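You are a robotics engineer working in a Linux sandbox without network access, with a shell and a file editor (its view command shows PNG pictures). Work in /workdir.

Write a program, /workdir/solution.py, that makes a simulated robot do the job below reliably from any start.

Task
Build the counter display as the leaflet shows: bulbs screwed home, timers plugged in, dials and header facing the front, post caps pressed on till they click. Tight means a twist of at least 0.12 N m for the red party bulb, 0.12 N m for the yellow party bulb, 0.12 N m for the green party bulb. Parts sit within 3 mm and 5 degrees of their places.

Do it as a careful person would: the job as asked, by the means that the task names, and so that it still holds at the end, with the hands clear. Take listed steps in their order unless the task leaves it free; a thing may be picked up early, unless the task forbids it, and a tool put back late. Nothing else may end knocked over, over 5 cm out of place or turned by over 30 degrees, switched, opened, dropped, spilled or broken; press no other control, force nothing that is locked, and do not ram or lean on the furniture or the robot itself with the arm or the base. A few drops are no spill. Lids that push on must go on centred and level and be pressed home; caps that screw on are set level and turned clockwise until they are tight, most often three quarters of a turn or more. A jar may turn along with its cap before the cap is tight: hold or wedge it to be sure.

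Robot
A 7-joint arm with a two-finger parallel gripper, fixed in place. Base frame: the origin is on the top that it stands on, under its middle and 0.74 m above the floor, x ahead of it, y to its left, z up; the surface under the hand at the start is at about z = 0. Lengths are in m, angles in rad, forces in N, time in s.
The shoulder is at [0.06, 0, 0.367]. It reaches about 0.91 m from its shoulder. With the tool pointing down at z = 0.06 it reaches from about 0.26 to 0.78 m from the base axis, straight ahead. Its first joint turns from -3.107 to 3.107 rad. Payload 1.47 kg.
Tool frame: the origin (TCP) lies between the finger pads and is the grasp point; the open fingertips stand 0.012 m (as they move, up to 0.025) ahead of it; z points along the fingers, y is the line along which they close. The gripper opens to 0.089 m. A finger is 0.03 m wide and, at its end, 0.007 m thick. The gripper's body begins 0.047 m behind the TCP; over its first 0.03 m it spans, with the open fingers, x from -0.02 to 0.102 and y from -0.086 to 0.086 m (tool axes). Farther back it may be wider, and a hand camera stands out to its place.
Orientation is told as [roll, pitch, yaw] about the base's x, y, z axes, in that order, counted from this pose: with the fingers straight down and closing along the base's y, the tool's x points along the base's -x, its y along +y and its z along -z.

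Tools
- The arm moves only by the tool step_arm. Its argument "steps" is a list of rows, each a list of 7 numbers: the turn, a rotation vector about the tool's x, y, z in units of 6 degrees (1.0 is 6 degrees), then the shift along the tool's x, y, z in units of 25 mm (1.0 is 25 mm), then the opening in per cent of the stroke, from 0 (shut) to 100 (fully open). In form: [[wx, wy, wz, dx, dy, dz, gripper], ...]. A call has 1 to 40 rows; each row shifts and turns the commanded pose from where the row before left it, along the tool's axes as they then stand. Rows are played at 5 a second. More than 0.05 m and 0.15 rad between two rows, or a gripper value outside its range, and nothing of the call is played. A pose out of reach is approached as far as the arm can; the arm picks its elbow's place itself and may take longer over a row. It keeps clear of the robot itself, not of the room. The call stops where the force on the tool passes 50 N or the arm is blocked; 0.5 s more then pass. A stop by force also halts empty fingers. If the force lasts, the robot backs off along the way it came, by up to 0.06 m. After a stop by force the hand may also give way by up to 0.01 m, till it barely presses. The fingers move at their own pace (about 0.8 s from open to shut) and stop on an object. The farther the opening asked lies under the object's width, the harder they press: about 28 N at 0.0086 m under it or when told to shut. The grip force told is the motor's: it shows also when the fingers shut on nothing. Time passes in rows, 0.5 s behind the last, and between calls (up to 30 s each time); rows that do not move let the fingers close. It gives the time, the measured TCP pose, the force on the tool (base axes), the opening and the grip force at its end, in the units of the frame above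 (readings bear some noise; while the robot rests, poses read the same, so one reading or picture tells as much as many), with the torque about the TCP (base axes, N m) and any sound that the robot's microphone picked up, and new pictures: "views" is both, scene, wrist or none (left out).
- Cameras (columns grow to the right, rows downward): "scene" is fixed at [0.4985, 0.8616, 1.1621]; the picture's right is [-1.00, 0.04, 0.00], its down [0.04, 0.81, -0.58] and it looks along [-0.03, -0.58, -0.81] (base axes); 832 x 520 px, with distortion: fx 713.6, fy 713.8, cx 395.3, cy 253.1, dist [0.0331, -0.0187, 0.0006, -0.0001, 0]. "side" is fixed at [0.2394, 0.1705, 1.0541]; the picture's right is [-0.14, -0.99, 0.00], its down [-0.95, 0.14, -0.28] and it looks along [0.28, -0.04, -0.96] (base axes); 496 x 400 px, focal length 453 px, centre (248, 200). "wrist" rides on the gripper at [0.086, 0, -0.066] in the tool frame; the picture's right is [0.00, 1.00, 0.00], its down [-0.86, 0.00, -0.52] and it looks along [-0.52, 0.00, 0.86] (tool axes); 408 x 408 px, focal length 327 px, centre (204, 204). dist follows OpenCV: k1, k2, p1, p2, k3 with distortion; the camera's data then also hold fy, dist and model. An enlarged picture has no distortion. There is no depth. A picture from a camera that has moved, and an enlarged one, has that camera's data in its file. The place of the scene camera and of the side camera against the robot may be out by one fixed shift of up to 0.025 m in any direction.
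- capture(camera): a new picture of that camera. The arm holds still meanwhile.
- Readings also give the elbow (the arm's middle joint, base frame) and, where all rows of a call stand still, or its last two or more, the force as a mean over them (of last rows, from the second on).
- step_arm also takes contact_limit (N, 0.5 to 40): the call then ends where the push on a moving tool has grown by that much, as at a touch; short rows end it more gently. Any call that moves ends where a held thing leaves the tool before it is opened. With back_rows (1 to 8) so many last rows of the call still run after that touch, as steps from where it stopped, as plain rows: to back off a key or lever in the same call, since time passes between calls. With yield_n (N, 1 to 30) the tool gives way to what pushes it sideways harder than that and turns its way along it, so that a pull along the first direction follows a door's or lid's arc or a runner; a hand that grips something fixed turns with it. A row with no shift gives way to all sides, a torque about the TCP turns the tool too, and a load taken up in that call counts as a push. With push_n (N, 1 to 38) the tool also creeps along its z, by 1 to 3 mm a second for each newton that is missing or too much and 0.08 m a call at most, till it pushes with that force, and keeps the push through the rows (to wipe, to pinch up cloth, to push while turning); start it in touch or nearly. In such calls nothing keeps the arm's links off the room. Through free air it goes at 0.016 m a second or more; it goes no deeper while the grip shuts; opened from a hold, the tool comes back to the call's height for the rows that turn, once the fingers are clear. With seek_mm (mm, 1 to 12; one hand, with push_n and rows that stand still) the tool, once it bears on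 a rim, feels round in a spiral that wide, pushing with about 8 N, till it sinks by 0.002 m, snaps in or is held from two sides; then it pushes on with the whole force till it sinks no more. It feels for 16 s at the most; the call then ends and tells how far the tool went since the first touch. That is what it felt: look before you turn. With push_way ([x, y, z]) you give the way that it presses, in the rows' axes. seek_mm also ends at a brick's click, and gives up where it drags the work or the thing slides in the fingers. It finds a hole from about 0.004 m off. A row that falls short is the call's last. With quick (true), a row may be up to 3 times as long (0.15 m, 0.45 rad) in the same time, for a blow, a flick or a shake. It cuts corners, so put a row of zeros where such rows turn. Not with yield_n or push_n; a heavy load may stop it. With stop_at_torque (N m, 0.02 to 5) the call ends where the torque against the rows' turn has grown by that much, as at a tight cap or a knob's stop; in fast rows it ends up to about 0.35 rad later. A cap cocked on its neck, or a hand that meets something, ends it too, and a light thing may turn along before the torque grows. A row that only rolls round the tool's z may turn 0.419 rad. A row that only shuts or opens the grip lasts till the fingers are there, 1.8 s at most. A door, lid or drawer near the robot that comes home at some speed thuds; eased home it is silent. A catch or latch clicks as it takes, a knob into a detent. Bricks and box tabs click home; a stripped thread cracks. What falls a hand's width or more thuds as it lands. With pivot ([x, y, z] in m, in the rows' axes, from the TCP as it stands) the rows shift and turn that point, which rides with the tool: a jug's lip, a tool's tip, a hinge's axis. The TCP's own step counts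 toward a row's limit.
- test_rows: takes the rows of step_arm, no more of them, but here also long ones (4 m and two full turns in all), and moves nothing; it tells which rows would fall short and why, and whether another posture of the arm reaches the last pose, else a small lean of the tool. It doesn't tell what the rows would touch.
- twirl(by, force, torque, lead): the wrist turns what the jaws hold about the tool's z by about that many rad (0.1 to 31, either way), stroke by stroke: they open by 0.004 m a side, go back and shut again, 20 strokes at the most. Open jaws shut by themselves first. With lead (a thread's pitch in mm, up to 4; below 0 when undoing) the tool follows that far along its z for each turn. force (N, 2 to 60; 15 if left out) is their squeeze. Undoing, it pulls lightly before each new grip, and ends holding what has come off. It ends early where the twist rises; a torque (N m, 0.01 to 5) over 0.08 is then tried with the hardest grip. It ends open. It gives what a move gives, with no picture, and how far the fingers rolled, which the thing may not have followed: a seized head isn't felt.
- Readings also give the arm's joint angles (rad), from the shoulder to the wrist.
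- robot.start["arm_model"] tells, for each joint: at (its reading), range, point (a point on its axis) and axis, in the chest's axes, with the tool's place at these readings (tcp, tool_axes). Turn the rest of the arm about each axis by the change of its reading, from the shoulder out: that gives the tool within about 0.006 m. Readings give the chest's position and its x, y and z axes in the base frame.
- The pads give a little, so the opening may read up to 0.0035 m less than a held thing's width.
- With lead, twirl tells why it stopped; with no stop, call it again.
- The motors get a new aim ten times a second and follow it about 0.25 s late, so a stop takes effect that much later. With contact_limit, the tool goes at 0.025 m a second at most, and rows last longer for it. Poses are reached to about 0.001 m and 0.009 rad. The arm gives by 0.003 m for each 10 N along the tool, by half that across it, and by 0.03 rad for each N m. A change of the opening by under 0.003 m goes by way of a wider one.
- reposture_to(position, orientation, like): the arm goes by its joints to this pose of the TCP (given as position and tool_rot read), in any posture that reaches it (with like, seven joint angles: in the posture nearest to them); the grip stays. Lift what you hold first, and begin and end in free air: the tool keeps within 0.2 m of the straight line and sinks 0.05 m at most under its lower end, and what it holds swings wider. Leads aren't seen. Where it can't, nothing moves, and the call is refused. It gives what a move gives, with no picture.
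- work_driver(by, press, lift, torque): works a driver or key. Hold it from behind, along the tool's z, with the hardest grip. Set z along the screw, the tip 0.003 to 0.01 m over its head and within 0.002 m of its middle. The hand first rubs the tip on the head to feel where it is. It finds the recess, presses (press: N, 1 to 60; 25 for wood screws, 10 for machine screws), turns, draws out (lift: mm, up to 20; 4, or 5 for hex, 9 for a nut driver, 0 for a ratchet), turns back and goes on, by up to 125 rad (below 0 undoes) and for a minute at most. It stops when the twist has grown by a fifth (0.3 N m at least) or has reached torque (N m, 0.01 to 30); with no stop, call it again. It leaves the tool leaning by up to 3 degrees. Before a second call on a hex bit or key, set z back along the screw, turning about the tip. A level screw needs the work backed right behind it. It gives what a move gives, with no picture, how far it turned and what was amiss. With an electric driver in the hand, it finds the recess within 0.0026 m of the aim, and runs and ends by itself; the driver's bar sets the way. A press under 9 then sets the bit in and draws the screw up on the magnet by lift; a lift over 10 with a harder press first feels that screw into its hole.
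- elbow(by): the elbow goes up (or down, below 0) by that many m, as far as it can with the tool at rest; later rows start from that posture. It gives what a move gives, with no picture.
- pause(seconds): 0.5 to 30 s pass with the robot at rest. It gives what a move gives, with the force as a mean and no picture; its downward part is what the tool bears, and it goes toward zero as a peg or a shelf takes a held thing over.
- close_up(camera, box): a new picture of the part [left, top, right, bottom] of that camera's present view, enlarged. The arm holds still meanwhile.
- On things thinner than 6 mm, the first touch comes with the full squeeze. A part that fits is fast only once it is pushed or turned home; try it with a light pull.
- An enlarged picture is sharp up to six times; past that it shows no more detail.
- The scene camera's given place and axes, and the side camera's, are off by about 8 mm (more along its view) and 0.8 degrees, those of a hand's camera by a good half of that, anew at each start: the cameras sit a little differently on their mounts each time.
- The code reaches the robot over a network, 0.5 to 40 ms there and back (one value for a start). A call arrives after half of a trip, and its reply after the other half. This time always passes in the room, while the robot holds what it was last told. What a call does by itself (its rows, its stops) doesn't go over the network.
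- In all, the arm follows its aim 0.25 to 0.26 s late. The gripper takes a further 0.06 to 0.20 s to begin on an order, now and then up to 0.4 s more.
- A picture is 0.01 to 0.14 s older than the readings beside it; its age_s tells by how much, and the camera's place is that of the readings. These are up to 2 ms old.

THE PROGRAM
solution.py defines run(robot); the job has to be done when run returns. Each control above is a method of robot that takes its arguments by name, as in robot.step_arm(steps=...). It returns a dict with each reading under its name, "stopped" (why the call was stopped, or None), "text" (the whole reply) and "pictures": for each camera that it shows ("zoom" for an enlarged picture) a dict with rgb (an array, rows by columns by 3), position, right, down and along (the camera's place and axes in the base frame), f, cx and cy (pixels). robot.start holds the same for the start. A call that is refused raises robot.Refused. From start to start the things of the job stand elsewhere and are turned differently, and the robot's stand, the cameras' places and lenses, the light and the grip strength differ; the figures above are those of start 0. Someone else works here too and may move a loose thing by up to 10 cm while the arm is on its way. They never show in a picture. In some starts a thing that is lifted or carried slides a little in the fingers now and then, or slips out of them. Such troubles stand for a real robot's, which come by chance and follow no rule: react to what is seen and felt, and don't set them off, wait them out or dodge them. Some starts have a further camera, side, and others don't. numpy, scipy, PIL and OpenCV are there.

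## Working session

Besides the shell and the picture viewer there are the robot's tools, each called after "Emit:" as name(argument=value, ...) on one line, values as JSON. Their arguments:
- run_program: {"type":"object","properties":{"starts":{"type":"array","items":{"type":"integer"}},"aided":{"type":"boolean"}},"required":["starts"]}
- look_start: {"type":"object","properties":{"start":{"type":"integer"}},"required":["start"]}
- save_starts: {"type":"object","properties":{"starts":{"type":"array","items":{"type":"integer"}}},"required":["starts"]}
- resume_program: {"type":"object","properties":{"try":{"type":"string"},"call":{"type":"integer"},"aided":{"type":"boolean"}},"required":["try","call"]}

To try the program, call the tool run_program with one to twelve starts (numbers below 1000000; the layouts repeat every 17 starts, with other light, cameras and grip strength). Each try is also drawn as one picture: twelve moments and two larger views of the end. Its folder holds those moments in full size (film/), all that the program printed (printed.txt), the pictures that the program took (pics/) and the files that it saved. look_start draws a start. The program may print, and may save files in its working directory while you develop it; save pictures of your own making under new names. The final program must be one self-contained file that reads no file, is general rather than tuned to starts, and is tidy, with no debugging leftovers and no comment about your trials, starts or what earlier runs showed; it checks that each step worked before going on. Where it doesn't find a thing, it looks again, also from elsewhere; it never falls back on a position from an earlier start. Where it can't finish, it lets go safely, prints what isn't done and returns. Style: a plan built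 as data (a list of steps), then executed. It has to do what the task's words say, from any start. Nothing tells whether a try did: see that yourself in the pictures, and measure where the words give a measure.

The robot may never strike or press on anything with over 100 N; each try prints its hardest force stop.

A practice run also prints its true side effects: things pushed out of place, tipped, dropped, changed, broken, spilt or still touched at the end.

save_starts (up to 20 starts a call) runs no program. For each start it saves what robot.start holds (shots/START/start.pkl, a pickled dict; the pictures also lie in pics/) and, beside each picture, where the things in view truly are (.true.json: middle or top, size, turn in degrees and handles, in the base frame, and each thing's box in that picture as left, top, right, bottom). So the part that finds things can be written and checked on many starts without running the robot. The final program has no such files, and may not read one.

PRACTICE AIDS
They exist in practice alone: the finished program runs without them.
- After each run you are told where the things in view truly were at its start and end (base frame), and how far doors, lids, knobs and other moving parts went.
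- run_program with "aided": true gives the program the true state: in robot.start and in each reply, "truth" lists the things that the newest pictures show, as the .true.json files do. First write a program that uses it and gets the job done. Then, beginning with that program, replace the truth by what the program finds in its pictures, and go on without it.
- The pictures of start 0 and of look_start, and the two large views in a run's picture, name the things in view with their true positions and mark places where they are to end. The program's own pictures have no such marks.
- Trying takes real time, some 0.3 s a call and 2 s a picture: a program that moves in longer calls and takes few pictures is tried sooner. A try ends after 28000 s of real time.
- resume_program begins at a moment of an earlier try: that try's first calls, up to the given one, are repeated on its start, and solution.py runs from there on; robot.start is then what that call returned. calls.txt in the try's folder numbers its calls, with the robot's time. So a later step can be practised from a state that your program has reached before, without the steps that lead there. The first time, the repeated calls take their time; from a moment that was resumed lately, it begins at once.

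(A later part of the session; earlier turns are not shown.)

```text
truly, at the end (base frame, m): grooved post middle [0.321, 0.24, 0.124], turned -90.0 degrees; grooved post middle [0.321, 0.0, 0.124], turned 90.0 degrees; header board middle [0.447, 0.074, 0.058], turned -180.0 degrees; red price ticket middle [0.189, 0.191, 0.053], turned -90.0 degrees; yellow price ticket middle [0.189, 0.119, 0.053], turned -90.0 degrees; green price ticket middle [0.19, 0.048, 0.053], turned -90.0 degrees; post cap middle [0.211, 0.43, 0.018], turned -90.0 degrees; post cap middle [0.206, 0.375, 0.018], turned 6.0 degrees; red party bulb middle [0.26, 0.192, 0.083], turned 44.0 degrees; yellow party bulb middle [0.26, 0.12, 0.083], turned -25.0 degrees; green party bulb middle [0.26, 0.048, 0.083], turned -58.0 degrees; dial timer middle [0.233, 0.269, 0.066], turned -90.0 degrees; dial timer middle [0.234, -0.029, 0.066], turned -90.0 degrees; display plinth middle [0.255, 0.12, 0.04], turned -90.0 degrees; display kit board middle [0.326, 0.12, 0.019], turned -90.0 degrees; display leaflet middle [0.596, 0.12, 0.133], turned -90.0 degrees
                                                                                                                                                                                                                                                                                                                                                                                                                                                                                                                                                                                                                                                                                                                                                                                                                                                                                                                                                                                                                                                                                                                                                                                                                                                                                              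                                                                                                                                                                                                                                                                                                                                                                                                                                                                                                                                                                                                                                                                                                                                                                                                                                                                                                                                           plinth moved [-0.2 -0.3] worst (437.6, 'right cap') ['slide in the header [ 46. 126. -77.] yaw -90 tilt 90', 'press on the left cap [-135. -115. -194.] yaw 5 tilt 0', 'press on the right cap [-375. -115. -194.] yaw 5 tilt 0'] NOT DONE ['slide in the header', 'press on the left cap', 'press on the right cap'] [] calls 401 real 604 cpu 58 pics 71

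start 275: the program ran to its end; ended at 802 s after 503 calls; force stops 0; side effects: none; picture: runs/064_start275/film.png
truly, at the start (base frame, m): grooved post middle [0.286, 0.645, 0.098], turned -90.0 degrees; grooved post middle [0.386, 0.645, 0.098], turned -90.0 degrees; header board middle [0.346, 0.715, 0.074], turned 0.0 degrees; red price ticket middle [0.371, 0.565, 0.027], turned -90.0 degrees; yellow price ticket middle [0.441, 0.565, 0.027], turned -90.0 degrees; green price ticket middle [0.301, 0.565, 0.027], turned -90.0 degrees; post cap middle [0.211, 0.63, 0.018], turned -90.0 degrees; post cap middle [0.211, 0.56, 0.018], turned -90.0 degrees; red party bulb middle [0.436, 0.068, 0.048], turned 159.0 degrees; yellow party bulb middle [0.236, 0.08, 0.048], turned -89.0 degrees; green party bulb middle [0.326, 0.075, 0.048], turned -90.0 degrees; dial timer middle [0.254, 0.032, 0.035], turned 126.0 degrees; dial timer middle [0.398, -0.031, 0.04], turned 12.0 degrees; display plinth middle [0.256, 0.32, 0.04], turned -90.0 degrees; display kit board middle [0.326, 0.32, 0.019], turned -90.0 degrees; display leaflet middle [0.596, 0.32, 0.133], turned -90.0 degrees
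truly, at the end (base frame, m): grooved post middle [0.321, 0.439, 0.124], turned -90.0 degrees; grooved post middle [0.322, 0.2, 0.124], turned 90.0 degrees; header board middle [0.322, 0.319, 0.135], turned -90.0 degrees; red price ticket middle [0.19, 0.391, 0.053], turned -90.0 degrees; yellow price ticket middle [0.189, 0.319, 0.053], turned -90.0 degrees; green price ticket middle [0.19, 0.247, 0.053], turned -90.0 degrees; post cap middle [0.322, 0.2, 0.212], turned -180.0 degrees; post cap middle [0.321, 0.439, 0.212], turned -90.0 degrees; red party bulb middle [0.261, 0.391, 0.083], turned -158.0 degrees; yellow party bulb middle [0.261, 0.319, 0.083], turned -85.0 degrees; green party bulb middle [0.261, 0.247, 0.083], turned -58.0 degrees; dial timer middle [0.234, 0.171, 0.066], turned -90.0 degrees; dial timer middle [0.233, 0.468, 0.066], turned -90.0 degrees; display plinth middle [0.256, 0.319, 0.04], turned -90.0 degrees; display kit board middle [0.326, 0.32, 0.019], turned -90.0 degrees
                                                                                                                                                                                                                                                                                                                                                                                                                                                                                                                                                                                                                                                                                                                                                                                                                                                                                                                                                                                                                                                                                                                                                                                                                                                                                                                                                                                                                               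                                                                                                                                                                                                                                                                                                                                                                                                                                                                                                                                                                                                                                                                                                                                                                                                                                                                                                                                                                                                                                                              plinth moved [ 1.3 -0.3] worst (1.4, 'left timer') [] NOT DONE [] [] calls 503 real 772 cpu 77 pics 90

start 276: the program ran to its end; ended at 795 s after 488 calls; force stops 0; side effects: none; picture: runs/064_start276/film.png
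truly, at the start (base frame, m): grooved post middle [0.286, 0.445, 0.098], turned -90.0 degrees; grooved post middle [0.386, 0.445, 0.098], turned -90.0 degrees; header board middle [0.346, 0.515, 0.074], turned 0.0 degrees; red price ticket middle [0.371, 0.365, 0.027], turned -90.0 degrees; yellow price ticket middle [0.441, 0.365, 0.027], turned -90.0 degrees; green price ticket middle [0.301, 0.365, 0.027], turned -90.0 degrees; post cap middle [0.218, 0.443, 0.018], turned 75.0 degrees; post cap middle [0.22, 0.342, 0.018], turned -111.0 degrees; red party bulb middle [0.416, -0.125, 0.048], turned -90.0 degrees; yellow party bulb middle [0.236, -0.125, 0.048], turned -90.0 degrees; green party bulb middle [0.326, -0.125, 0.048], turned -90.0 degrees; dial timer middle [0.271, -0.24, 0.04], turned -90.0 degrees; dial timer middle [0.39, -0.213, 0.036], turned 171.0 degrees; display leaflet middle [0.597, 0.118, 0.133], turned -90.0 degrees; display kit board middle [0.326, 0.12, 0.019], turned -90.0 degrees; display plinth middle [0.256, 0.12, 0.04], turned -90.0 degrees
truly, at the end (base frame, m): grooved post middle [0.321, 0.24, 0.124], turned -90.0 degrees; grooved post middle [0.322, 0.0, 0.124], turned 90.0 degrees; header board middle [0.321, 0.121, 0.135], turned -90.0 degrees; red price ticket middle [0.19, 0.192, 0.053], turned -90.0 degrees; yellow price ticket middle [0.19, 0.12, 0.053], turned -90.0 degrees; green price ticket middle [0.19, 0.048, 0.053], turned -90.0 degrees; post cap middle [0.321, 0.24, 0.212], turned 90.0 degrees; post cap middle [0.322, 0.0, 0.212], turned 180.0 degrees; red party bulb middle [0.261, 0.192, 0.083], turned -37.0 degrees; yellow party bulb middle [0.261, 0.12, 0.083], turned -28.0 degrees; green party bulb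 middle [0.261, 0.048, 0.083], turned -58.0 degrees; dial timer middle [0.234, 0.269, 0.066], turned -90.0 degrees; dial timer middle [0.234, -0.029, 0.066], turned -90.0 degrees; display plinth middle [0.256, 0.12, 0.04], turned -90.0 degrees; display kit board middle [0.326, 0.12, 0.019], turned -90.0 degrees; display leaflet middle [0.597, 0.118, 0.133], turned -90.0 degrees
                                                                                                                                                                                                                                                                                                                                                                                                                                                                                                                                                                                                                                                                                                                                                                                                                                                                                                                                                                                                                                                                                                                                                                                                                                                                                                                                                                                                                                                                                                                                                                                                                                                                                                                                                                                                                                                                                                                                                                                                                                                                                                   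                                                                                                                                                                                                                                                                                                                                                                                              plinth moved [-0.7 -0.1] worst (1.4, 'header') [] NOT DONE [] [] calls 488 real 750 cpu 62 pics 79

start 278: the program ran to its end; ended at 747 s after 462 calls; force stops 0; side effects: none; picture: runs/064_start278/film.png
truly, at the start (base frame, m): grooved post middle [0.658, 0.254, 0.098], turned -135.0 degrees; grooved post middle [0.729, 0.183, 0.098], turned -135.0 degrees; header board middle [0.75, 0.261, 0.074], turned -45.0 degrees; red price ticket middle [0.662, 0.137, 0.027], turned -135.0 degrees; yellow price ticket middle [0.711, 0.088, 0.027], turned -135.0 degrees; green price ticket middle [0.612, 0.187, 0.027], turned -135.0 degrees; post cap middle [0.595, 0.296, 0.018], turned -135.0 degrees; post cap middle [0.545, 0.233, 0.018], turned -40.0 degrees; red party bulb middle [0.347, -0.241, 0.048], turned -135.0 degrees; yellow party bulb middle [0.22, -0.114, 0.048], turned -135.0 degrees; green party bulb middle [0.284, -0.178, 0.048], turned -135.0 degrees; dial timer middle [0.163, -0.22, 0.04], turned -135.0 degrees; dial timer middle [0.264, -0.314, 0.04], turned 11.0 degrees; display leaflet middle [0.647, -0.195, 0.133], turned -135.0 degrees; display kit board middle [0.457, -0.004, 0.019], turned -135.0 degrees; display plinth middle [0.407, 0.045, 0.04], turned -135.0 degrees
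truly, at the end (base frame, m): grooved post middle [0.538, 0.084, 0.124], turned -135.0 degrees; grooved post middle [0.368, -0.085, 0.124], turned 45.0 degrees; header board middle [0.453, -0.001, 0.135], turned -135.0 degrees; red price ticket middle [0.41, 0.143, 0.053], turned -135.0 degrees; yellow price ticket middle [0.359, 0.093, 0.053], turned -135.0 degrees; green price ticket middle [0.308, 0.041, 0.053], turned -135.0 degrees; post cap middle [0.538, 0.084, 0.212], turned -135.0 degrees; post cap middle [0.368, -0.085, 0.212], turned -45.0 degrees; red party bulb middle [0.461, 0.094, 0.083], turned -73.0 degrees; yellow party bulb middle [0.41, 0.042, 0.083], turned -104.0 degrees; green party bulb middle [0.359, -0.009, 0.083], turned -100.0 degrees; dial timer middle [0.287, -0.043, 0.066], turned -135.0 degrees; dial timer middle [0.496, 0.167, 0.067], turned -135.0 degrees; display plinth middle [0.406, 0.046, 0.04], turned -135.0 degrees; display kit board middle [0.457, -0.004, 0.019], turned -135.0 degrees
                                                                                                                                                                                                                                                                                                                                                                                                                                                                                                                                                                                                                                                                                                                                                                                                                                                                                                                                                                                                                                                                                                                                                                                                                                                                                                                                                                                                          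                                                                                                                                                                                                                                                                                                                                                                                                                                                                                                                                                                                                                                                                                                                                                                                                                                                                                                                                                                                                                                                                                   plinth moved [ 0.2 -1.2] worst (1.6, 'left timer') [] NOT DONE [] [] calls 462 real 677 cpu 60 pics 75

start 279: the program ran to its end; ended at 698 s after 445 calls; force stops 0; side effects: none; picture: runs/064_start279/film.png
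truly, at the start (base frame, m): grooved post middle [0.286, 0.145, 0.098], turned -90.0 degrees; grooved post middle [0.386, 0.145, 0.098], turned -90.0 degrees; header board middle [0.346, 0.215, 0.074], turned 0.0 degrees; red price ticket middle [0.371, 0.065, 0.027], turned -90.0 degrees; yellow price ticket middle [0.441, 0.065, 0.027], turned -90.0 degrees; green price ticket middle [0.301, 0.065, 0.027], turned -90.0 degrees; post cap middle [0.211, 0.13, 0.018], turned -90.0 degrees; post cap middle [0.211, 0.06, 0.018], turned -90.0 degrees; red party bulb middle [0.416, -0.425, 0.048], turned -90.0 degrees; yellow party bulb middle [0.254, -0.442, 0.048], turned -141.0 degrees; green party bulb middle [0.326, -0.425, 0.048], turned -90.0 degrees; dial timer middle [0.271, -0.54, 0.04], turned -90.0 degrees; dial timer middle [0.401, -0.54, 0.04], turned -90.0 degrees; shipping label middle [0.243, 0.365, 0.075], turned -90.0 degrees; label feeder middle [0.269, 0.365, 0.038], turned -90.0 degrees; display leaflet middle [0.596, -0.18, 0.133], turned -90.0 degrees
truly, at the end (base frame, m): grooved post middle [0.322, -0.3, 0.124], turned 90.0 degrees; grooved post middle [0.321, -0.06, 0.124], turned -90.0 degrees; header board middle [0.321, -0.179, 0.135], turned -90.0 degrees; red price ticket middle [0.19, -0.108, 0.053], turned -90.0 degrees; yellow price ticket middle [0.189, -0.18, 0.053], turned -90.0 degrees; green price ticket middle [0.189, -0.252, 0.053], turned -90.0 degrees; post cap middle [0.321, -0.06, 0.212], turned -90.0 degrees; post cap middle [0.322, -0.3, 0.212], turned 180.0 degrees; red party bulb middle [0.26, -0.108, 0.083], turned -58.0 degrees; yellow party bulb middle [0.26, -0.18, 0.083], turned 172.0 degrees; green party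 bulb middle [0.26, -0.252, 0.083], turned -89.0 degrees; dial timer middle [0.233, -0.033, 0.066], turned -90.0 degrees; dial timer middle [0.233, -0.329, 0.066], turned -90.0 degrees; display plinth middle [0.255, -0.18, 0.04], turned -90.0 degrees; display kit board middle [0.326, -0.18, 0.019], turned -90.0 degrees
                                                                                                                                                                                                                                                                                                                                                                                                                                                                                                                                                                                                                                                                                                                                                                                                                                                                                                                                                                                                                                                                                                                                                                                                                                                                                                                                                                                                                                                                                                                                                                                                                                                                                                                                                                                                                                                                                                                                                                                                                                                                                                                                                               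                                                                                                                                                                                                                                                                                                                              plinth moved [-0.2 -1.3] worst (1.1, 'right post') [] NOT DONE [] [] calls 445 real 649 cpu 55 pics 70

start 280: the program ran to its end; ended at 1172 s after 654 calls; force stops 0; side effects: none; picture: runs/064_start280/film.png
truly, at the start (base frame, m): grooved post middle [0.694, 0.289, 0.098], turned -135.0 degrees; grooved post middle [0.764, 0.218, 0.098], turned -135.0 degrees; header board middle [0.786, 0.296, 0.074], turned -45.0 degrees; red price ticket middle [0.697, 0.172, 0.027], turned -135.0 degrees; yellow price ticket middle [0.747, 0.123, 0.027], turned -135.0 degrees; green price ticket middle [0.648, 0.222, 0.027], turned -135.0 degrees; post cap middle [0.63, 0.331, 0.018], turned -135.0 degrees; post cap middle [0.581, 0.282, 0.018], turned -135.0 degrees; red party bulb middle [0.407, -0.209, 0.048], turned -111.0 degrees; yellow party bulb middle [0.277, -0.079, 0.048], turned 17.0 degrees; green party bulb middle [0.319, -0.142, 0.048], turned -135.0 degrees; dial timer middle [0.196, -0.193, 0.038], turned -50.0 degrees; dial timer middle [0.291, -0.277, 0.04], turned -135.0 degrees; display plinth middle [0.443, 0.081, 0.04], turned -135.0 degrees; display kit board middle [0.492, 0.031, 0.019], turned -135.0 degrees
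truly, at the end (base frame, m): grooved post middle [0.573, 0.119, 0.124], turned -135.0 degrees; grooved post middle [0.403, -0.05, 0.124], turned 45.0 degrees; header board middle [0.353, 0.252, 0.024], turned -45.0 degrees; red price ticket middle [0.447, 0.177, 0.053], turned -135.0 degrees; yellow price ticket middle [0.397, 0.127, 0.053], turned -135.0 degrees; green price ticket middle [0.344, 0.077, 0.053], turned -135.0 degrees; post cap middle [0.63, 0.332, 0.018], turned -135.0 degrees; post cap middle [0.581, 0.282, 0.018], turned -135.0 degrees; red party bulb middle [0.496, 0.128, 0.083], turned 132.0 degrees; yellow party bulb middle [0.445, 0.077, 0.083], turned 45.0 degrees; green party bulb middle [0.394, 0.027, 0.083], turned -104.0 degrees; dial timer middle [0.322, -0.007, 0.066], turned -135.0 degrees; dial timer middle [0.532, 0.202, 0.066], turned -135.0 degrees; display plinth middle [0.442, 0.081, 0.04], turned -135.0 degrees; display kit board middle [0.492, 0.031, 0.019], turned -135.0 degrees
                                                                                                                                                                                                                                                                                                                                                                                                                                                                                                                                                                                                                                                                                                                                                                                                                                                                                                                                                                                                                                                                                                                                                                                                                                                                                                                                                                                                                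                                                                                                                                                                                                                                                                                                                                                                                                                                                                                                                                                                                                                                                                                        plinth moved [ 0.2 -1.4] worst (423.8, 'right cap') ['slot in the red ticket [ 0.6  1.7 -0. ] yaw 0 tilt 7', 'slot in the yellow ticket [-0.7  1.7 -0. ] yaw 0 tilt 7', 'slide in the header [ -58.  -249.8 -111. ] yaw 90 tilt 90', 'press on the left cap [-120.4 -109.8 -194. ] yaw 0 tilt 0', 'press on the right cap [-360.4 -109.8 -194. ] yaw 0 tilt 0'] NOT DONE ['slide in the header', 'press on the left cap', 'press on the right cap'] [] calls 654 real 1071 cpu 184 pics 155

start 284: the program ran to its end; ended at 764 s after 469 calls; force stops 0; side effects: none; picture: runs/064_start284/film.png
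truly, at the start (base frame, m): grooved post middle [0.286, 0.645, 0.098], turned -90.0 degrees; grooved post middle [0.386, 0.645, 0.098], turned -90.0 degrees; header board middle [0.346, 0.715, 0.074], turned 0.0 degrees; red price ticket middle [0.371, 0.565, 0.027], turned -90.0 degrees; yellow price ticket middle [0.441, 0.565, 0.027], turned -90.0 degrees; green price ticket middle [0.301, 0.565, 0.027], turned -90.0 degrees; post cap middle [0.211, 0.63, 0.018], turned -90.0 degrees; post cap middle [0.211, 0.56, 0.018], turned -90.0 degrees; red party bulb middle [0.416, 0.075, 0.048], turned -90.0 degrees; yellow party bulb middle [0.236, 0.075, 0.048], turned -90.0 degrees; green party bulb middle [0.326, 0.075, 0.048], turned -90.0 degrees; dial timer middle [0.281, 0.001, 0.035], turned 117.0 degrees; dial timer middle [0.41, -0.028, 0.04], turned 103.0 degrees; display leaflet middle [0.596, 0.32, 0.133], turned -90.0 degrees; blue tape gun middle [0.332, -0.216, 0.029], turned 2.0 degrees; display kit board middle [0.326, 0.32, 0.019], turned -90.0 degrees
truly, at the end (base frame, m): grooved post middle [0.321, 0.441, 0.124], turned -90.0 degrees; grooved post middle [0.322, 0.201, 0.124], turned 90.0 degrees; header board middle [0.321, 0.321, 0.135], turned -90.0 degrees; red price ticket middle [0.189, 0.393, 0.053], turned -89.0 degrees; yellow price ticket middle [0.189, 0.32, 0.053], turned -90.0 degrees; green price ticket middle [0.189, 0.249, 0.053], turned -90.0 degrees; post cap middle [0.322, 0.201, 0.212], turned -90.0 degrees; post cap middle [0.321, 0.441, 0.212], turned -180.0 degrees; red party bulb middle [0.26, 0.392, 0.083], turned -28.0 degrees; yellow party bulb middle [0.26, 0.32, 0.083], turned -57.0 degrees; green party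 bulb middle [0.261, 0.248, 0.083], turned -59.0 degrees; dial timer middle [0.234, 0.173, 0.066], turned -90.0 degrees; dial timer middle [0.233, 0.469, 0.066], turned -90.0 degrees; display plinth middle [0.255, 0.32, 0.04], turned -90.0 degrees; display kit board middle [0.326, 0.32, 0.019], turned -90.0 degrees
                                                                                                                                                                                                                                                                                                                                                                                                                                                                                                                                                                                                                                                                                                                                                                                                                                                                                                                                                                                                                                                                                                                                                                                                                                                                                                                                                                                                                                                                                                                                                                                                                                                                                                                                                                                                                                                                                                                                                                                                                                                                                                                                                                   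                                                                                                                                                                                                                                                                                                                          plinth moved [ 0.2 -0.6] worst (1.5, 'right post') [] NOT DONE [] [] calls 469 real 735 cpu 64 pics 78

start 285: the program ran to its end; ended at 752 s after 469 calls; force stops 0; side effects: none; picture: runs/064_start285/film.png
truly, at the start (base frame, m): grooved post middle [0.286, 0.645, 0.098], turned -90.0 degrees; grooved post middle [0.386, 0.645, 0.098], turned -90.0 degrees; header board middle [0.346, 0.715, 0.074], turned 0.0 degrees; red price ticket middle [0.371, 0.565, 0.027], turned -90.0 degrees; yellow price ticket middle [0.441, 0.565, 0.027], turned -90.0 degrees; green price ticket middle [0.301, 0.565, 0.027], turned -90.0 degrees; post cap middle [0.211, 0.63, 0.018], turned -90.0 degrees; post cap middle [0.226, 0.542, 0.018], turned 80.0 degrees; red party bulb middle [0.436, 0.082, 0.048], turned -90.0 degrees; yellow party bulb middle [0.236, 0.075, 0.048], turned -90.0 degrees; green party bulb middle [0.322, 0.095, 0.048], turned -124.0 degrees; dial timer middle [0.283, 0.0, 0.035], turned 179.0 degrees; dial timer middle [0.409, -0.017, 0.036], turned 24.0 degrees; display plinth middle [0.256, 0.32, 0.04], turned -90.0 degrees; display kit board middle [0.326, 0.32, 0.019], turned -90.0 degrees; display leaflet middle [0.596, 0.32, 0.133], turned -90.0 degrees
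truly, at the end (base frame, m): grooved post middle [0.322, 0.439, 0.124], turned -90.0 degrees; grooved post middle [0.322, 0.2, 0.124], turned 90.0 degrees; header board middle [0.322, 0.32, 0.135], turned -90.0 degrees; red price ticket middle [0.19, 0.392, 0.053], turned -91.0 degrees; yellow price ticket middle [0.19, 0.32, 0.053], turned -90.0 degrees; green price ticket middle [0.19, 0.248, 0.053], turned -90.0 degrees; post cap middle [0.322, 0.2, 0.212], turned -90.0 degrees; post cap middle [0.322, 0.439, 0.212], turned 0.0 degrees; red party bulb middle [0.261, 0.392, 0.083], turned -23.0 degrees; yellow party bulb middle [0.261, 0.32, 0.083], turned -57.0 degrees; green party bulb middle [0.261, 0.248, 0.083], turned -86.0 degrees; dial timer middle [0.234, 0.468, 0.067], turned -90.0 degrees; dial timer middle [0.234, 0.171, 0.066], turned -90.0 degrees; display plinth middle [0.256, 0.32, 0.04], turned -90.0 degrees; display kit board middle [0.326, 0.32, 0.019], turned -90.0 degrees
                                                                                                                                                                                                                                                                                                                                                                                                                                                                                                                                                                                                                                                                                                                                                                                                                                                                                                                                                                                                                                                                                                                                                                                                                                                                                                                                                                                                                                        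                                                                                                                                                                                                                                                                                                                                                                                                                                                                                                                                                                                                                                                                                                                                                                                                                                                                                                                                                                                                                                                        plinth moved [0.2 0.4] worst (1.1, 'left post') [] NOT DONE [] [] calls 469 real 742 cpu 73 pics 82

start 286: the program ran to its end; ended at 807 s after 506 calls; force stops 0; side effects: none; picture: runs/064_start286/film.png
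truly, at the start (base frame, m): grooved post middle [0.286, 0.345, 0.098], turned -90.0 degrees; grooved post middle [0.386, 0.345, 0.098], turned -90.0 degrees; header board middle [0.346, 0.415, 0.074], turned 0.0 degrees; red price ticket middle [0.371, 0.265, 0.027], turned -90.0 degrees; yellow price ticket middle [0.441, 0.265, 0.027], turned -90.0 degrees; green price ticket middle [0.301, 0.265, 0.027], turned -90.0 degrees; post cap middle [0.231, 0.336, 0.018], turned -117.0 degrees; post cap middle [0.211, 0.26, 0.018], turned -90.0 degrees; red party bulb middle [0.432, -0.241, 0.048], turned 42.0 degrees; yellow party bulb middle [0.236, -0.225, 0.048], turned -90.0 degrees; green party bulb middle [0.312, -0.244, 0.048], turned 47.0 degrees; dial timer middle [0.271, -0.34, 0.04], turned -90.0 degrees; dial timer middle [0.401, -0.34, 0.04], turned -90.0 degrees; display leaflet middle [0.596, 0.02, 0.133], turned -90.0 degrees; display kit board middle [0.326, 0.02, 0.019], turned -90.0 degrees; display plinth middle [0.256, 0.02, 0.04], turned -90.0 degrees
truly, at the end (base frame, m): grooved post middle [0.322, -0.099, 0.124], turned 90.0 degrees; grooved post middle [0.32, 0.141, 0.124], turned -90.0 degrees; header board middle [0.321, 0.02, 0.135], turned -90.0 degrees; red price ticket middle [0.189, 0.091, 0.053], turned 90.0 degrees; yellow price ticket middle [0.189, 0.02, 0.053], turned -90.0 degrees; green price ticket middle [0.19, -0.053, 0.053], turned -90.0 degrees; post cap middle [0.32, 0.141, 0.212], turned -180.0 degrees; post cap middle [0.322, -0.099, 0.212], turned -179.0 degrees; red party bulb middle [0.26, 0.092, 0.083], turned 113.0 degrees; yellow party bulb middle [0.26, 0.02, 0.083], turned -27.0 degrees; green party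 bulb middle [0.261, -0.052, 0.083], turned -3.0 degrees; dial timer middle [0.234, -0.128, 0.066], turned -90.0 degrees; dial timer middle [0.232, 0.169, 0.066], turned -90.0 degrees; display plinth middle [0.255, 0.02, 0.04], turned -90.0 degrees; display kit board middle [0.326, 0.02, 0.019], turned -90.0 degrees; display leaflet middle [0.596, 0.02, 0.133], turned -90.0 degrees
                                                                                                                                                                                                                                                                                                                                                                                                                                                                                                                                                                                                                                                                                                                                                                                                                                                                                                                                                                                                                                                                                                                                                                                                                                                                                                                                                                                                                                                                                                                                                                                                                                                                                                                                                                                                                                                                                                                                                                                                                                                                                               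                                                                                                                                                                                                                                                                                                                                        plinth moved [ 0.7 -0.4] worst (1.5, 'right post') ['slot in the red ticket [ 1. -0. -0.] yaw -180 tilt 0'] NOT DONE [] [] calls 506 real 781 cpu 74 pics 89

start 287: the program ran to its end; ended at 721 s after 460 calls; force stops 0; side effects: none; picture: runs/064_start287/film.png
truly, at the start (base frame, m): grooved post middle [0.286, 0.645, 0.098], turned -90.0 degrees; grooved post middle [0.386, 0.645, 0.098], turned -90.0 degrees; header board middle [0.346, 0.715, 0.074], turned 0.0 degrees; red price ticket middle [0.371, 0.565, 0.027], turned -90.0 degrees; yellow price ticket middle [0.441, 0.565, 0.027], turned -90.0 degrees; green price ticket middle [0.301, 0.565, 0.027], turned -90.0 degrees; post cap middle [0.199, 0.616, 0.018], turned 151.0 degrees; post cap middle [0.211, 0.56, 0.018], turned -90.0 degrees; red party bulb middle [0.416, 0.075, 0.048], turned -90.0 degrees; yellow party bulb middle [0.236, 0.075, 0.048], turned -90.0 degrees; green party bulb middle [0.326, 0.075, 0.048], turned -90.0 degrees; dial timer middle [0.275, -0.016, 0.038], turned -5.0 degrees; dial timer middle [0.404, -0.015, 0.035], turned 38.0 degrees; display leaflet middle [0.596, 0.32, 0.133], turned -90.0 degrees; display kit board middle [0.326, 0.32, 0.019], turned -90.0 degrees; display plinth middle [0.256, 0.32, 0.04], turned -90.0 degrees
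truly, at the end (base frame, m): grooved post middle [0.321, 0.439, 0.124], turned -90.0 degrees; grooved post middle [0.322, 0.199, 0.124], turned 90.0 degrees; header board middle [0.321, 0.32, 0.135], turned -90.0 degrees; red price ticket middle [0.189, 0.391, 0.053], turned -90.0 degrees; yellow price ticket middle [0.189, 0.319, 0.053], turned -90.0 degrees; green price ticket middle [0.19, 0.247, 0.053], turned -90.0 degrees; post cap middle [0.321, 0.439, 0.212], turned -180.0 degrees; post cap middle [0.322, 0.199, 0.212], turned -180.0 degrees; red party bulb middle [0.26, 0.391, 0.083], turned -28.0 degrees; yellow party bulb middle [0.26, 0.319, 0.083], turned -58.0 degrees; green party bulb middle [0.261, 0.247, 0.083], turned -58.0 degrees; dial timer middle [0.234, 0.172, 0.066], turned -90.0 degrees; dial timer middle [0.233, 0.468, 0.067], turned -90.0 degrees; display plinth middle [0.255, 0.319, 0.04], turned -90.0 degrees; display kit board middle [0.326, 0.32, 0.019], turned -90.0 degrees
                                                                                                                                                                                                                                                                                                                                                                                                                                                                                                                                                                                                                                                                                                                                                                                                                                                                                                                                                                                                                                                                                                                                                                                                                                                                                                                                                                                                                             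                                                                                                                                                                                                                                                                                                                                                                                                                                                                                                                                                                                                                                                                                                                                                                                                                                                                                                                                                                                                                                                               plinth moved [ 1.5 -0.8] worst (1.4, 'right timer') [] NOT DONE [] [] calls 460 real 693 cpu 63 pics 78
```

```bash
cd /workdir; for s in 272 273 274 275 276 278 279 280 284 285 286 287; do echo "# $s"; grep '^[a-zA-Z]\|~moved\|~stopped\|~refused\|study.*header\|confirm.*False' runs/064_start$s/printed.txt | grep -v 'by hand\|held thing left' | sed 's/  */ /g' | cut -c1-140 | head -11; done
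```

```text
# 272
 ~stopped 78 step_arm stopped in row 7: the torque grew by the amount asked; the commanded pose is now the measured one
 ~stopped 79 step_arm stopped in row 3: the torque grew by the amount asked; the commanded pose is now the measured one
 ~stopped 133 step_arm stopped in row 7: the torque grew by the amount asked; the commanded pose is now the measured one
 ~stopped 134 step_arm stopped in row 3: the torque grew by the amount asked; the commanded pose is now the measured one
 ~stopped 188 step_arm stopped in row 7: the torque grew by the amount asked; the commanded pose is now the measured one
 ~stopped 189 step_arm stopped in row 3: the torque grew by the amount asked; the commanded pose is now the measured one
 ~moved 351 step_arm t=579 grooved post [-325. 130. 187.] -> [ -2. 187. 17.] yaw -138.0 164.0 tilt 90 tcp [-17. 123. 333.]
stand up the right post: the part has left the fingers
stand up the right post: the hand met something on its way to the part
 confirm 408 False views 3 18.15 err [-0.3 0.7 -0.7] yaw 1 tilt 0.2/0 true off [ 0.9 -0.7 0.5] sup 0.67 n 186
stand up the right post: it does not sit in its place
# 273
 ~moved 59 step_arm t=101 red party bulb [-69. 15. 102.] -> [-25. 59. 52.] yaw 21.0 179.0 tilt 73 tcp [-71. 19. 122.]
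 ~moved 60 step_arm t=103 red party bulb [-25. 59. 52.] -> [117. 113. 26.] yaw 179.0 -19.0 tilt 73 tcp [-72. 39. 173.]
 ~moved 61 step_arm t=104 red party bulb [117. 113. 26.] -> [ 98. 136. 26.] yaw -19.0 -101.0 tilt 73 tcp [-71. 38. 173.]
 confirm 109 False views 3 9.00 err [-167.6 -130.7 68.9] yaw - tilt 0.6/73 true off [168.3 131.7 -56.5] sup 0.15 n 32
screw in the red bulb: it does not sit in its place
 ~stopped 166 step_arm stopped in row 7: the torque grew by the amount asked; the commanded pose is now the measured one
 ~stopped 167 step_arm stopped in row 3: the torque grew by the amount asked; the commanded pose is now the measured one
 ~stopped 221 step_arm stopped in row 7: the torque grew by the amount asked; the commanded pose is now the measured one
 ~stopped 222 step_arm stopped in row 3: the torque grew by the amount asked; the commanded pose is now the measured one
 ~stopped 276 step_arm stopped in row 7: the torque grew by the amount asked; the commanded pose is now the measured one
 ~stopped 277 step_arm stopped in row 3: the torque grew by the amount asked; the commanded pose is now the measured one
# 274
 ~stopped 80 step_arm stopped in row 7: the torque grew by the amount asked; the commanded pose is now the measured one
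 ~stopped 81 step_arm stopped in row 3: the torque grew by the amount asked; the commanded pose is now the measured one
 ~stopped 135 step_arm stopped in row 8: the torque grew by the amount asked; the commanded pose is now the measured one
 ~stopped 136 step_arm stopped in row 3: the torque grew by the amount asked; the commanded pose is now the measured one
 ~stopped 190 step_arm stopped in row 7: the torque grew by the amount asked; the commanded pose is now the measured one
 ~stopped 191 step_arm stopped in row 3: the torque grew by the amount asked; the commanded pose is now the measured one
 ~moved 374 step_arm t=628 header board [-395. 90. 164.] -> [ 58. 108. 128.] yaw 0.0 -174.0 tilt 90 tcp [ -0. 68. 367.]
DROP 374 at [ -0. 68. 246.]
 ~moved 375 step_arm t=629 header board [ 58. 108. 128.] -> [ 47. 191. 58.] yaw -174.0 -180.0 tilt 90 tcp [ -1. 68. 368.]
 study 381 - 387 header board True at [ 41. 165. 35.] views 3 err [ 0.5 -0.9 0.2] yaw -180 tilt 90.1/90 sup 0.62 n 118 cpu 6
slide in the header: there is no way to take hold of it
# 275
 ~stopped 89 step_arm stopped in row 9: the torque grew by the amount asked; the commanded pose is now the measured one
 ~stopped 90 step_arm stopped in row 3: the torque grew by the amount asked; the commanded pose is now the measured one
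 ~stopped 149 step_arm stopped in row 7: the torque grew by the amount asked; the commanded pose is now the measured one
 ~stopped 150 step_arm stopped in row 3: the torque grew by the amount asked; the commanded pose is now the measured one
 ~stopped 204 step_arm stopped in row 7: the torque grew by the amount asked; the commanded pose is now the measured one
 ~stopped 205 step_arm stopped in row 3: the torque grew by the amount asked; the commanded pose is now the measured one
# 276
 ~stopped 78 step_arm stopped in row 9: the torque grew by the amount asked; the commanded pose is now the measured one
 ~stopped 79 step_arm stopped in row 3: the torque grew by the amount asked; the commanded pose is now the measured one
 ~stopped 133 step_arm stopped in row 7: the torque grew by the amount asked; the commanded pose is now the measured one
 ~stopped 134 step_arm stopped in row 3: the torque grew by the amount asked; the commanded pose is now the measured one
 ~stopped 188 step_arm stopped in row 7: the torque grew by the amount asked; the commanded pose is now the measured one
 ~stopped 189 step_arm stopped in row 3: the torque grew by the amount asked; the commanded pose is now the measured one
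 ~stopped 316 step_arm stopped in row 2: it sank and bears again, or is held from two sides; the commanded pose is now the measured one
 ~moved 382 step_arm t=651 header board [-393. 86. 163.] -> [-92. 104. 71.] yaw 0.0 -75.0 tilt 18 tcp [-59. 101. 373.]
DROP 382 at [-60. 101. 251.]
 study 389 - 395 header board True at [-60. 101. 40.] views 2 err [-0.3 0.6 0.4] yaw 0 tilt 18.2/18 sup 0.84 n 148 cpu 3
# 278
 ~stopped 74 step_arm stopped in row 7: the torque grew by the amount asked; the commanded pose is now the measured one
 ~stopped 75 step_arm stopped in row 3: the torque grew by the amount asked; the commanded pose is now the measured one
 ~stopped 129 step_arm stopped in row 7: the torque grew by the amount asked; the commanded pose is now the measured one
 ~stopped 130 step_arm stopped in row 3: the torque grew by the amount asked; the commanded pose is now the measured one
 ~stopped 184 step_arm stopped in row 7: the torque grew by the amount asked; the commanded pose is now the measured one
 ~stopped 185 step_arm stopped in row 3: the torque grew by the amount asked; the commanded pose is now the measured one
 ~stopped 250 step_arm stopped in row 2: it sank and bears again, or is held from two sides; the commanded pose is now the measured one
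 ~moved 322 step_arm t=540 grooved post [-325. 130. 98.] -> [-275. 55. 98.] yaw -135.0 -136.0 tilt 1 tcp [-159. 64. 309.]
 ~moved 322 step_arm t=540 grooved post [-327. 32. 188.] -> [-325. 130. 98.] yaw -136.0 -135.0 tilt 0 tcp [-159. 64. 309.]
stand up the left post: the part has left the fingers
# 279
 ~stopped 66 step_arm stopped in row 7: the torque grew by the amount asked; the commanded pose is now the measured one
 ~stopped 67 step_arm stopped in row 3: the torque grew by the amount asked; the commanded pose is now the measured one
 ~moved 76 reposture_to t=133 yellow party bulb [263. -2. 48.] -> [304. -25. 27.] yaw -141.0 -81.0 tilt 73 tcp [262. -2. 129.]
 ~moved 78 step_arm t=134 yellow party bulb [304. -26. 27.] -> [304. -32. 26.] yaw -81.0 -68.0 tilt 73 tcp [333. -6. 206.]
 ~stopped 130 step_arm stopped in row 7: the torque grew by the amount asked; the commanded pose is now the measured one
 ~stopped 131 step_arm stopped in row 3: the torque grew by the amount asked; the commanded pose is now the measured one
 ~stopped 185 step_arm stopped in row 7: the torque grew by the amount asked; the commanded pose is now the measured one
 ~stopped 186 step_arm stopped in row 3: the torque grew by the amount asked; the commanded pose is now the measured one
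 ~refused 255 reposture_to it found no way there; nothing moved
# 280
 ~moved 76 step_arm t=144 red party bulb [232. 184. 48.] -> [228. 182. 48.] yaw -105.0 -106.0 tilt 13 tcp [224. 189. 72.]
 ~moved 77 step_arm t=145 red party bulb [228. 182. 48.] -> [203. 208. 26.] yaw -106.0 -73.0 tilt 73 tcp [207. 203. 122.]
screw in the red bulb: it does not find its seat
screw in the red bulb: it lies badly in the hand
 ~moved 132 step_arm t=234 red party bulb [-49. 171. 27.] -> [-47. 170. 26.] yaw -2.0 0.0 tilt 73 tcp [-68. 159. 43.]
screw in the red bulb: it lies badly in the hand
 ~stopped 185 step_arm stopped in row 7: the torque grew by the amount asked; the commanded pose is now the measured one
 ~stopped 186 step_arm stopped in row 3: the torque grew by the amount asked; the commanded pose is now the measured one
 ~stopped 241 step_arm stopped in row 7: the torque grew by the amount asked; the commanded pose is now the measured one
 ~stopped 242 step_arm stopped in row 3: the torque grew by the amount asked; the commanded pose is now the measured one
 ~stopped 296 step_arm stopped in row 7: the torque grew by the amount asked; the commanded pose is now the measured one
# 284
 ~stopped 83 step_arm stopped in row 7: the torque grew by the amount asked; the commanded pose is now the measured one
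 ~stopped 84 step_arm stopped in row 3: the torque grew by the amount asked; the commanded pose is now the measured one
 ~stopped 138 step_arm stopped in row 7: the torque grew by the amount asked; the commanded pose is now the measured one
 ~stopped 139 step_arm stopped in row 3: the torque grew by the amount asked; the commanded pose is now the measured one
 ~stopped 193 step_arm stopped in row 7: the torque grew by the amount asked; the commanded pose is now the measured one
 ~stopped 194 step_arm stopped in row 3: the torque grew by the amount asked; the commanded pose is now the measured one
# 285
 ~stopped 99 step_arm stopped in row 7: the torque grew by the amount asked; the commanded pose is now the measured one
 ~stopped 100 step_arm stopped in row 3: the torque grew by the amount asked; the commanded pose is now the measured one
 ~stopped 154 step_arm stopped in row 7: the torque grew by the amount asked; the commanded pose is now the measured one
 ~stopped 155 step_arm stopped in row 3: the torque grew by the amount asked; the commanded pose is now the measured one
 ~stopped 209 step_arm stopped in row 7: the torque grew by the amount asked; the commanded pose is now the measured one
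 ~stopped 210 step_arm stopped in row 3: the torque grew by the amount asked; the commanded pose is now the measured one
 ~stopped 274 step_arm stopped in row 2: it sank and bears again, or is held from two sides; the commanded pose is now the measured one
# 286
 ~stopped 82 step_arm stopped in row 9: the torque grew by the amount asked; the commanded pose is now the measured one
 ~stopped 83 step_arm stopped in row 3: the torque grew by the amount asked; the commanded pose is now the measured one
 ~moved 92 reposture_to t=172 green party bulb [264. 55. 48.] -> [300. 131. 26.] yaw 47.0 -64.0 tilt 73 tcp [253. -6. 126.]
 ~moved 93 capture t=172 green party bulb [300. 131. 26.] -> [294. 133. 26.] yaw -64.0 -72.0 tilt 73 tcp [253. -6. 126.]
 ~moved 94 step_arm t=175 green party bulb [294. 133. 26.] -> [285. 138. 26.] yaw -72.0 -85.0 tilt 73 tcp [245. -19. 69.]
 ~stopped 137 step_arm stopped in row 7: the torque grew by the amount asked; the commanded pose is now the measured one
 ~stopped 138 step_arm stopped in row 3: the torque grew by the amount asked; the commanded pose is now the measured one
 ~stopped 204 step_arm stopped in row 7: the torque grew by the amount asked; the commanded pose is now the measured one
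 ~stopped 205 step_arm stopped in row 3: the torque grew by the amount asked; the commanded pose is now the measured one
 ~stopped 296 step_arm stopped in row 2: it sank and bears again, or is held from two sides; the commanded pose is now the measured one
 ~moved 392 step_arm t=652 header board [-395. 89. 164.] -> [-81. 105. 71.] yaw 0.0 -76.0 tilt 18 tcp [-43. 99. 363.]
# 287
 ~stopped 82 step_arm stopped in row 7: the torque grew by the amount asked; the commanded pose is now the measured one
 ~stopped 83 step_arm stopped in row 3: the torque grew by the amount asked; the commanded pose is now the measured one
 ~stopped 137 step_arm stopped in row 7: the torque grew by the amount asked; the commanded pose is now the measured one
 ~stopped 138 step_arm stopped in row 3: the torque grew by the amount asked; the commanded pose is now the measured one
 ~stopped 192 step_arm stopped in row 7: the torque grew by the amount asked; the commanded pose is now the measured one
 ~stopped 193 step_arm stopped in row 3: the torque grew by the amount asked; the commanded pose is now the measured one
 ~stopped 259 step_arm stopped in row 2: it sank and bears again, or is held from two sides; the commanded pose is now the measured one
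 ~stopped 334 step_arm stopped in row 2: it sank and bears again, or is held from two sides; the commanded pose is now the measured one
```

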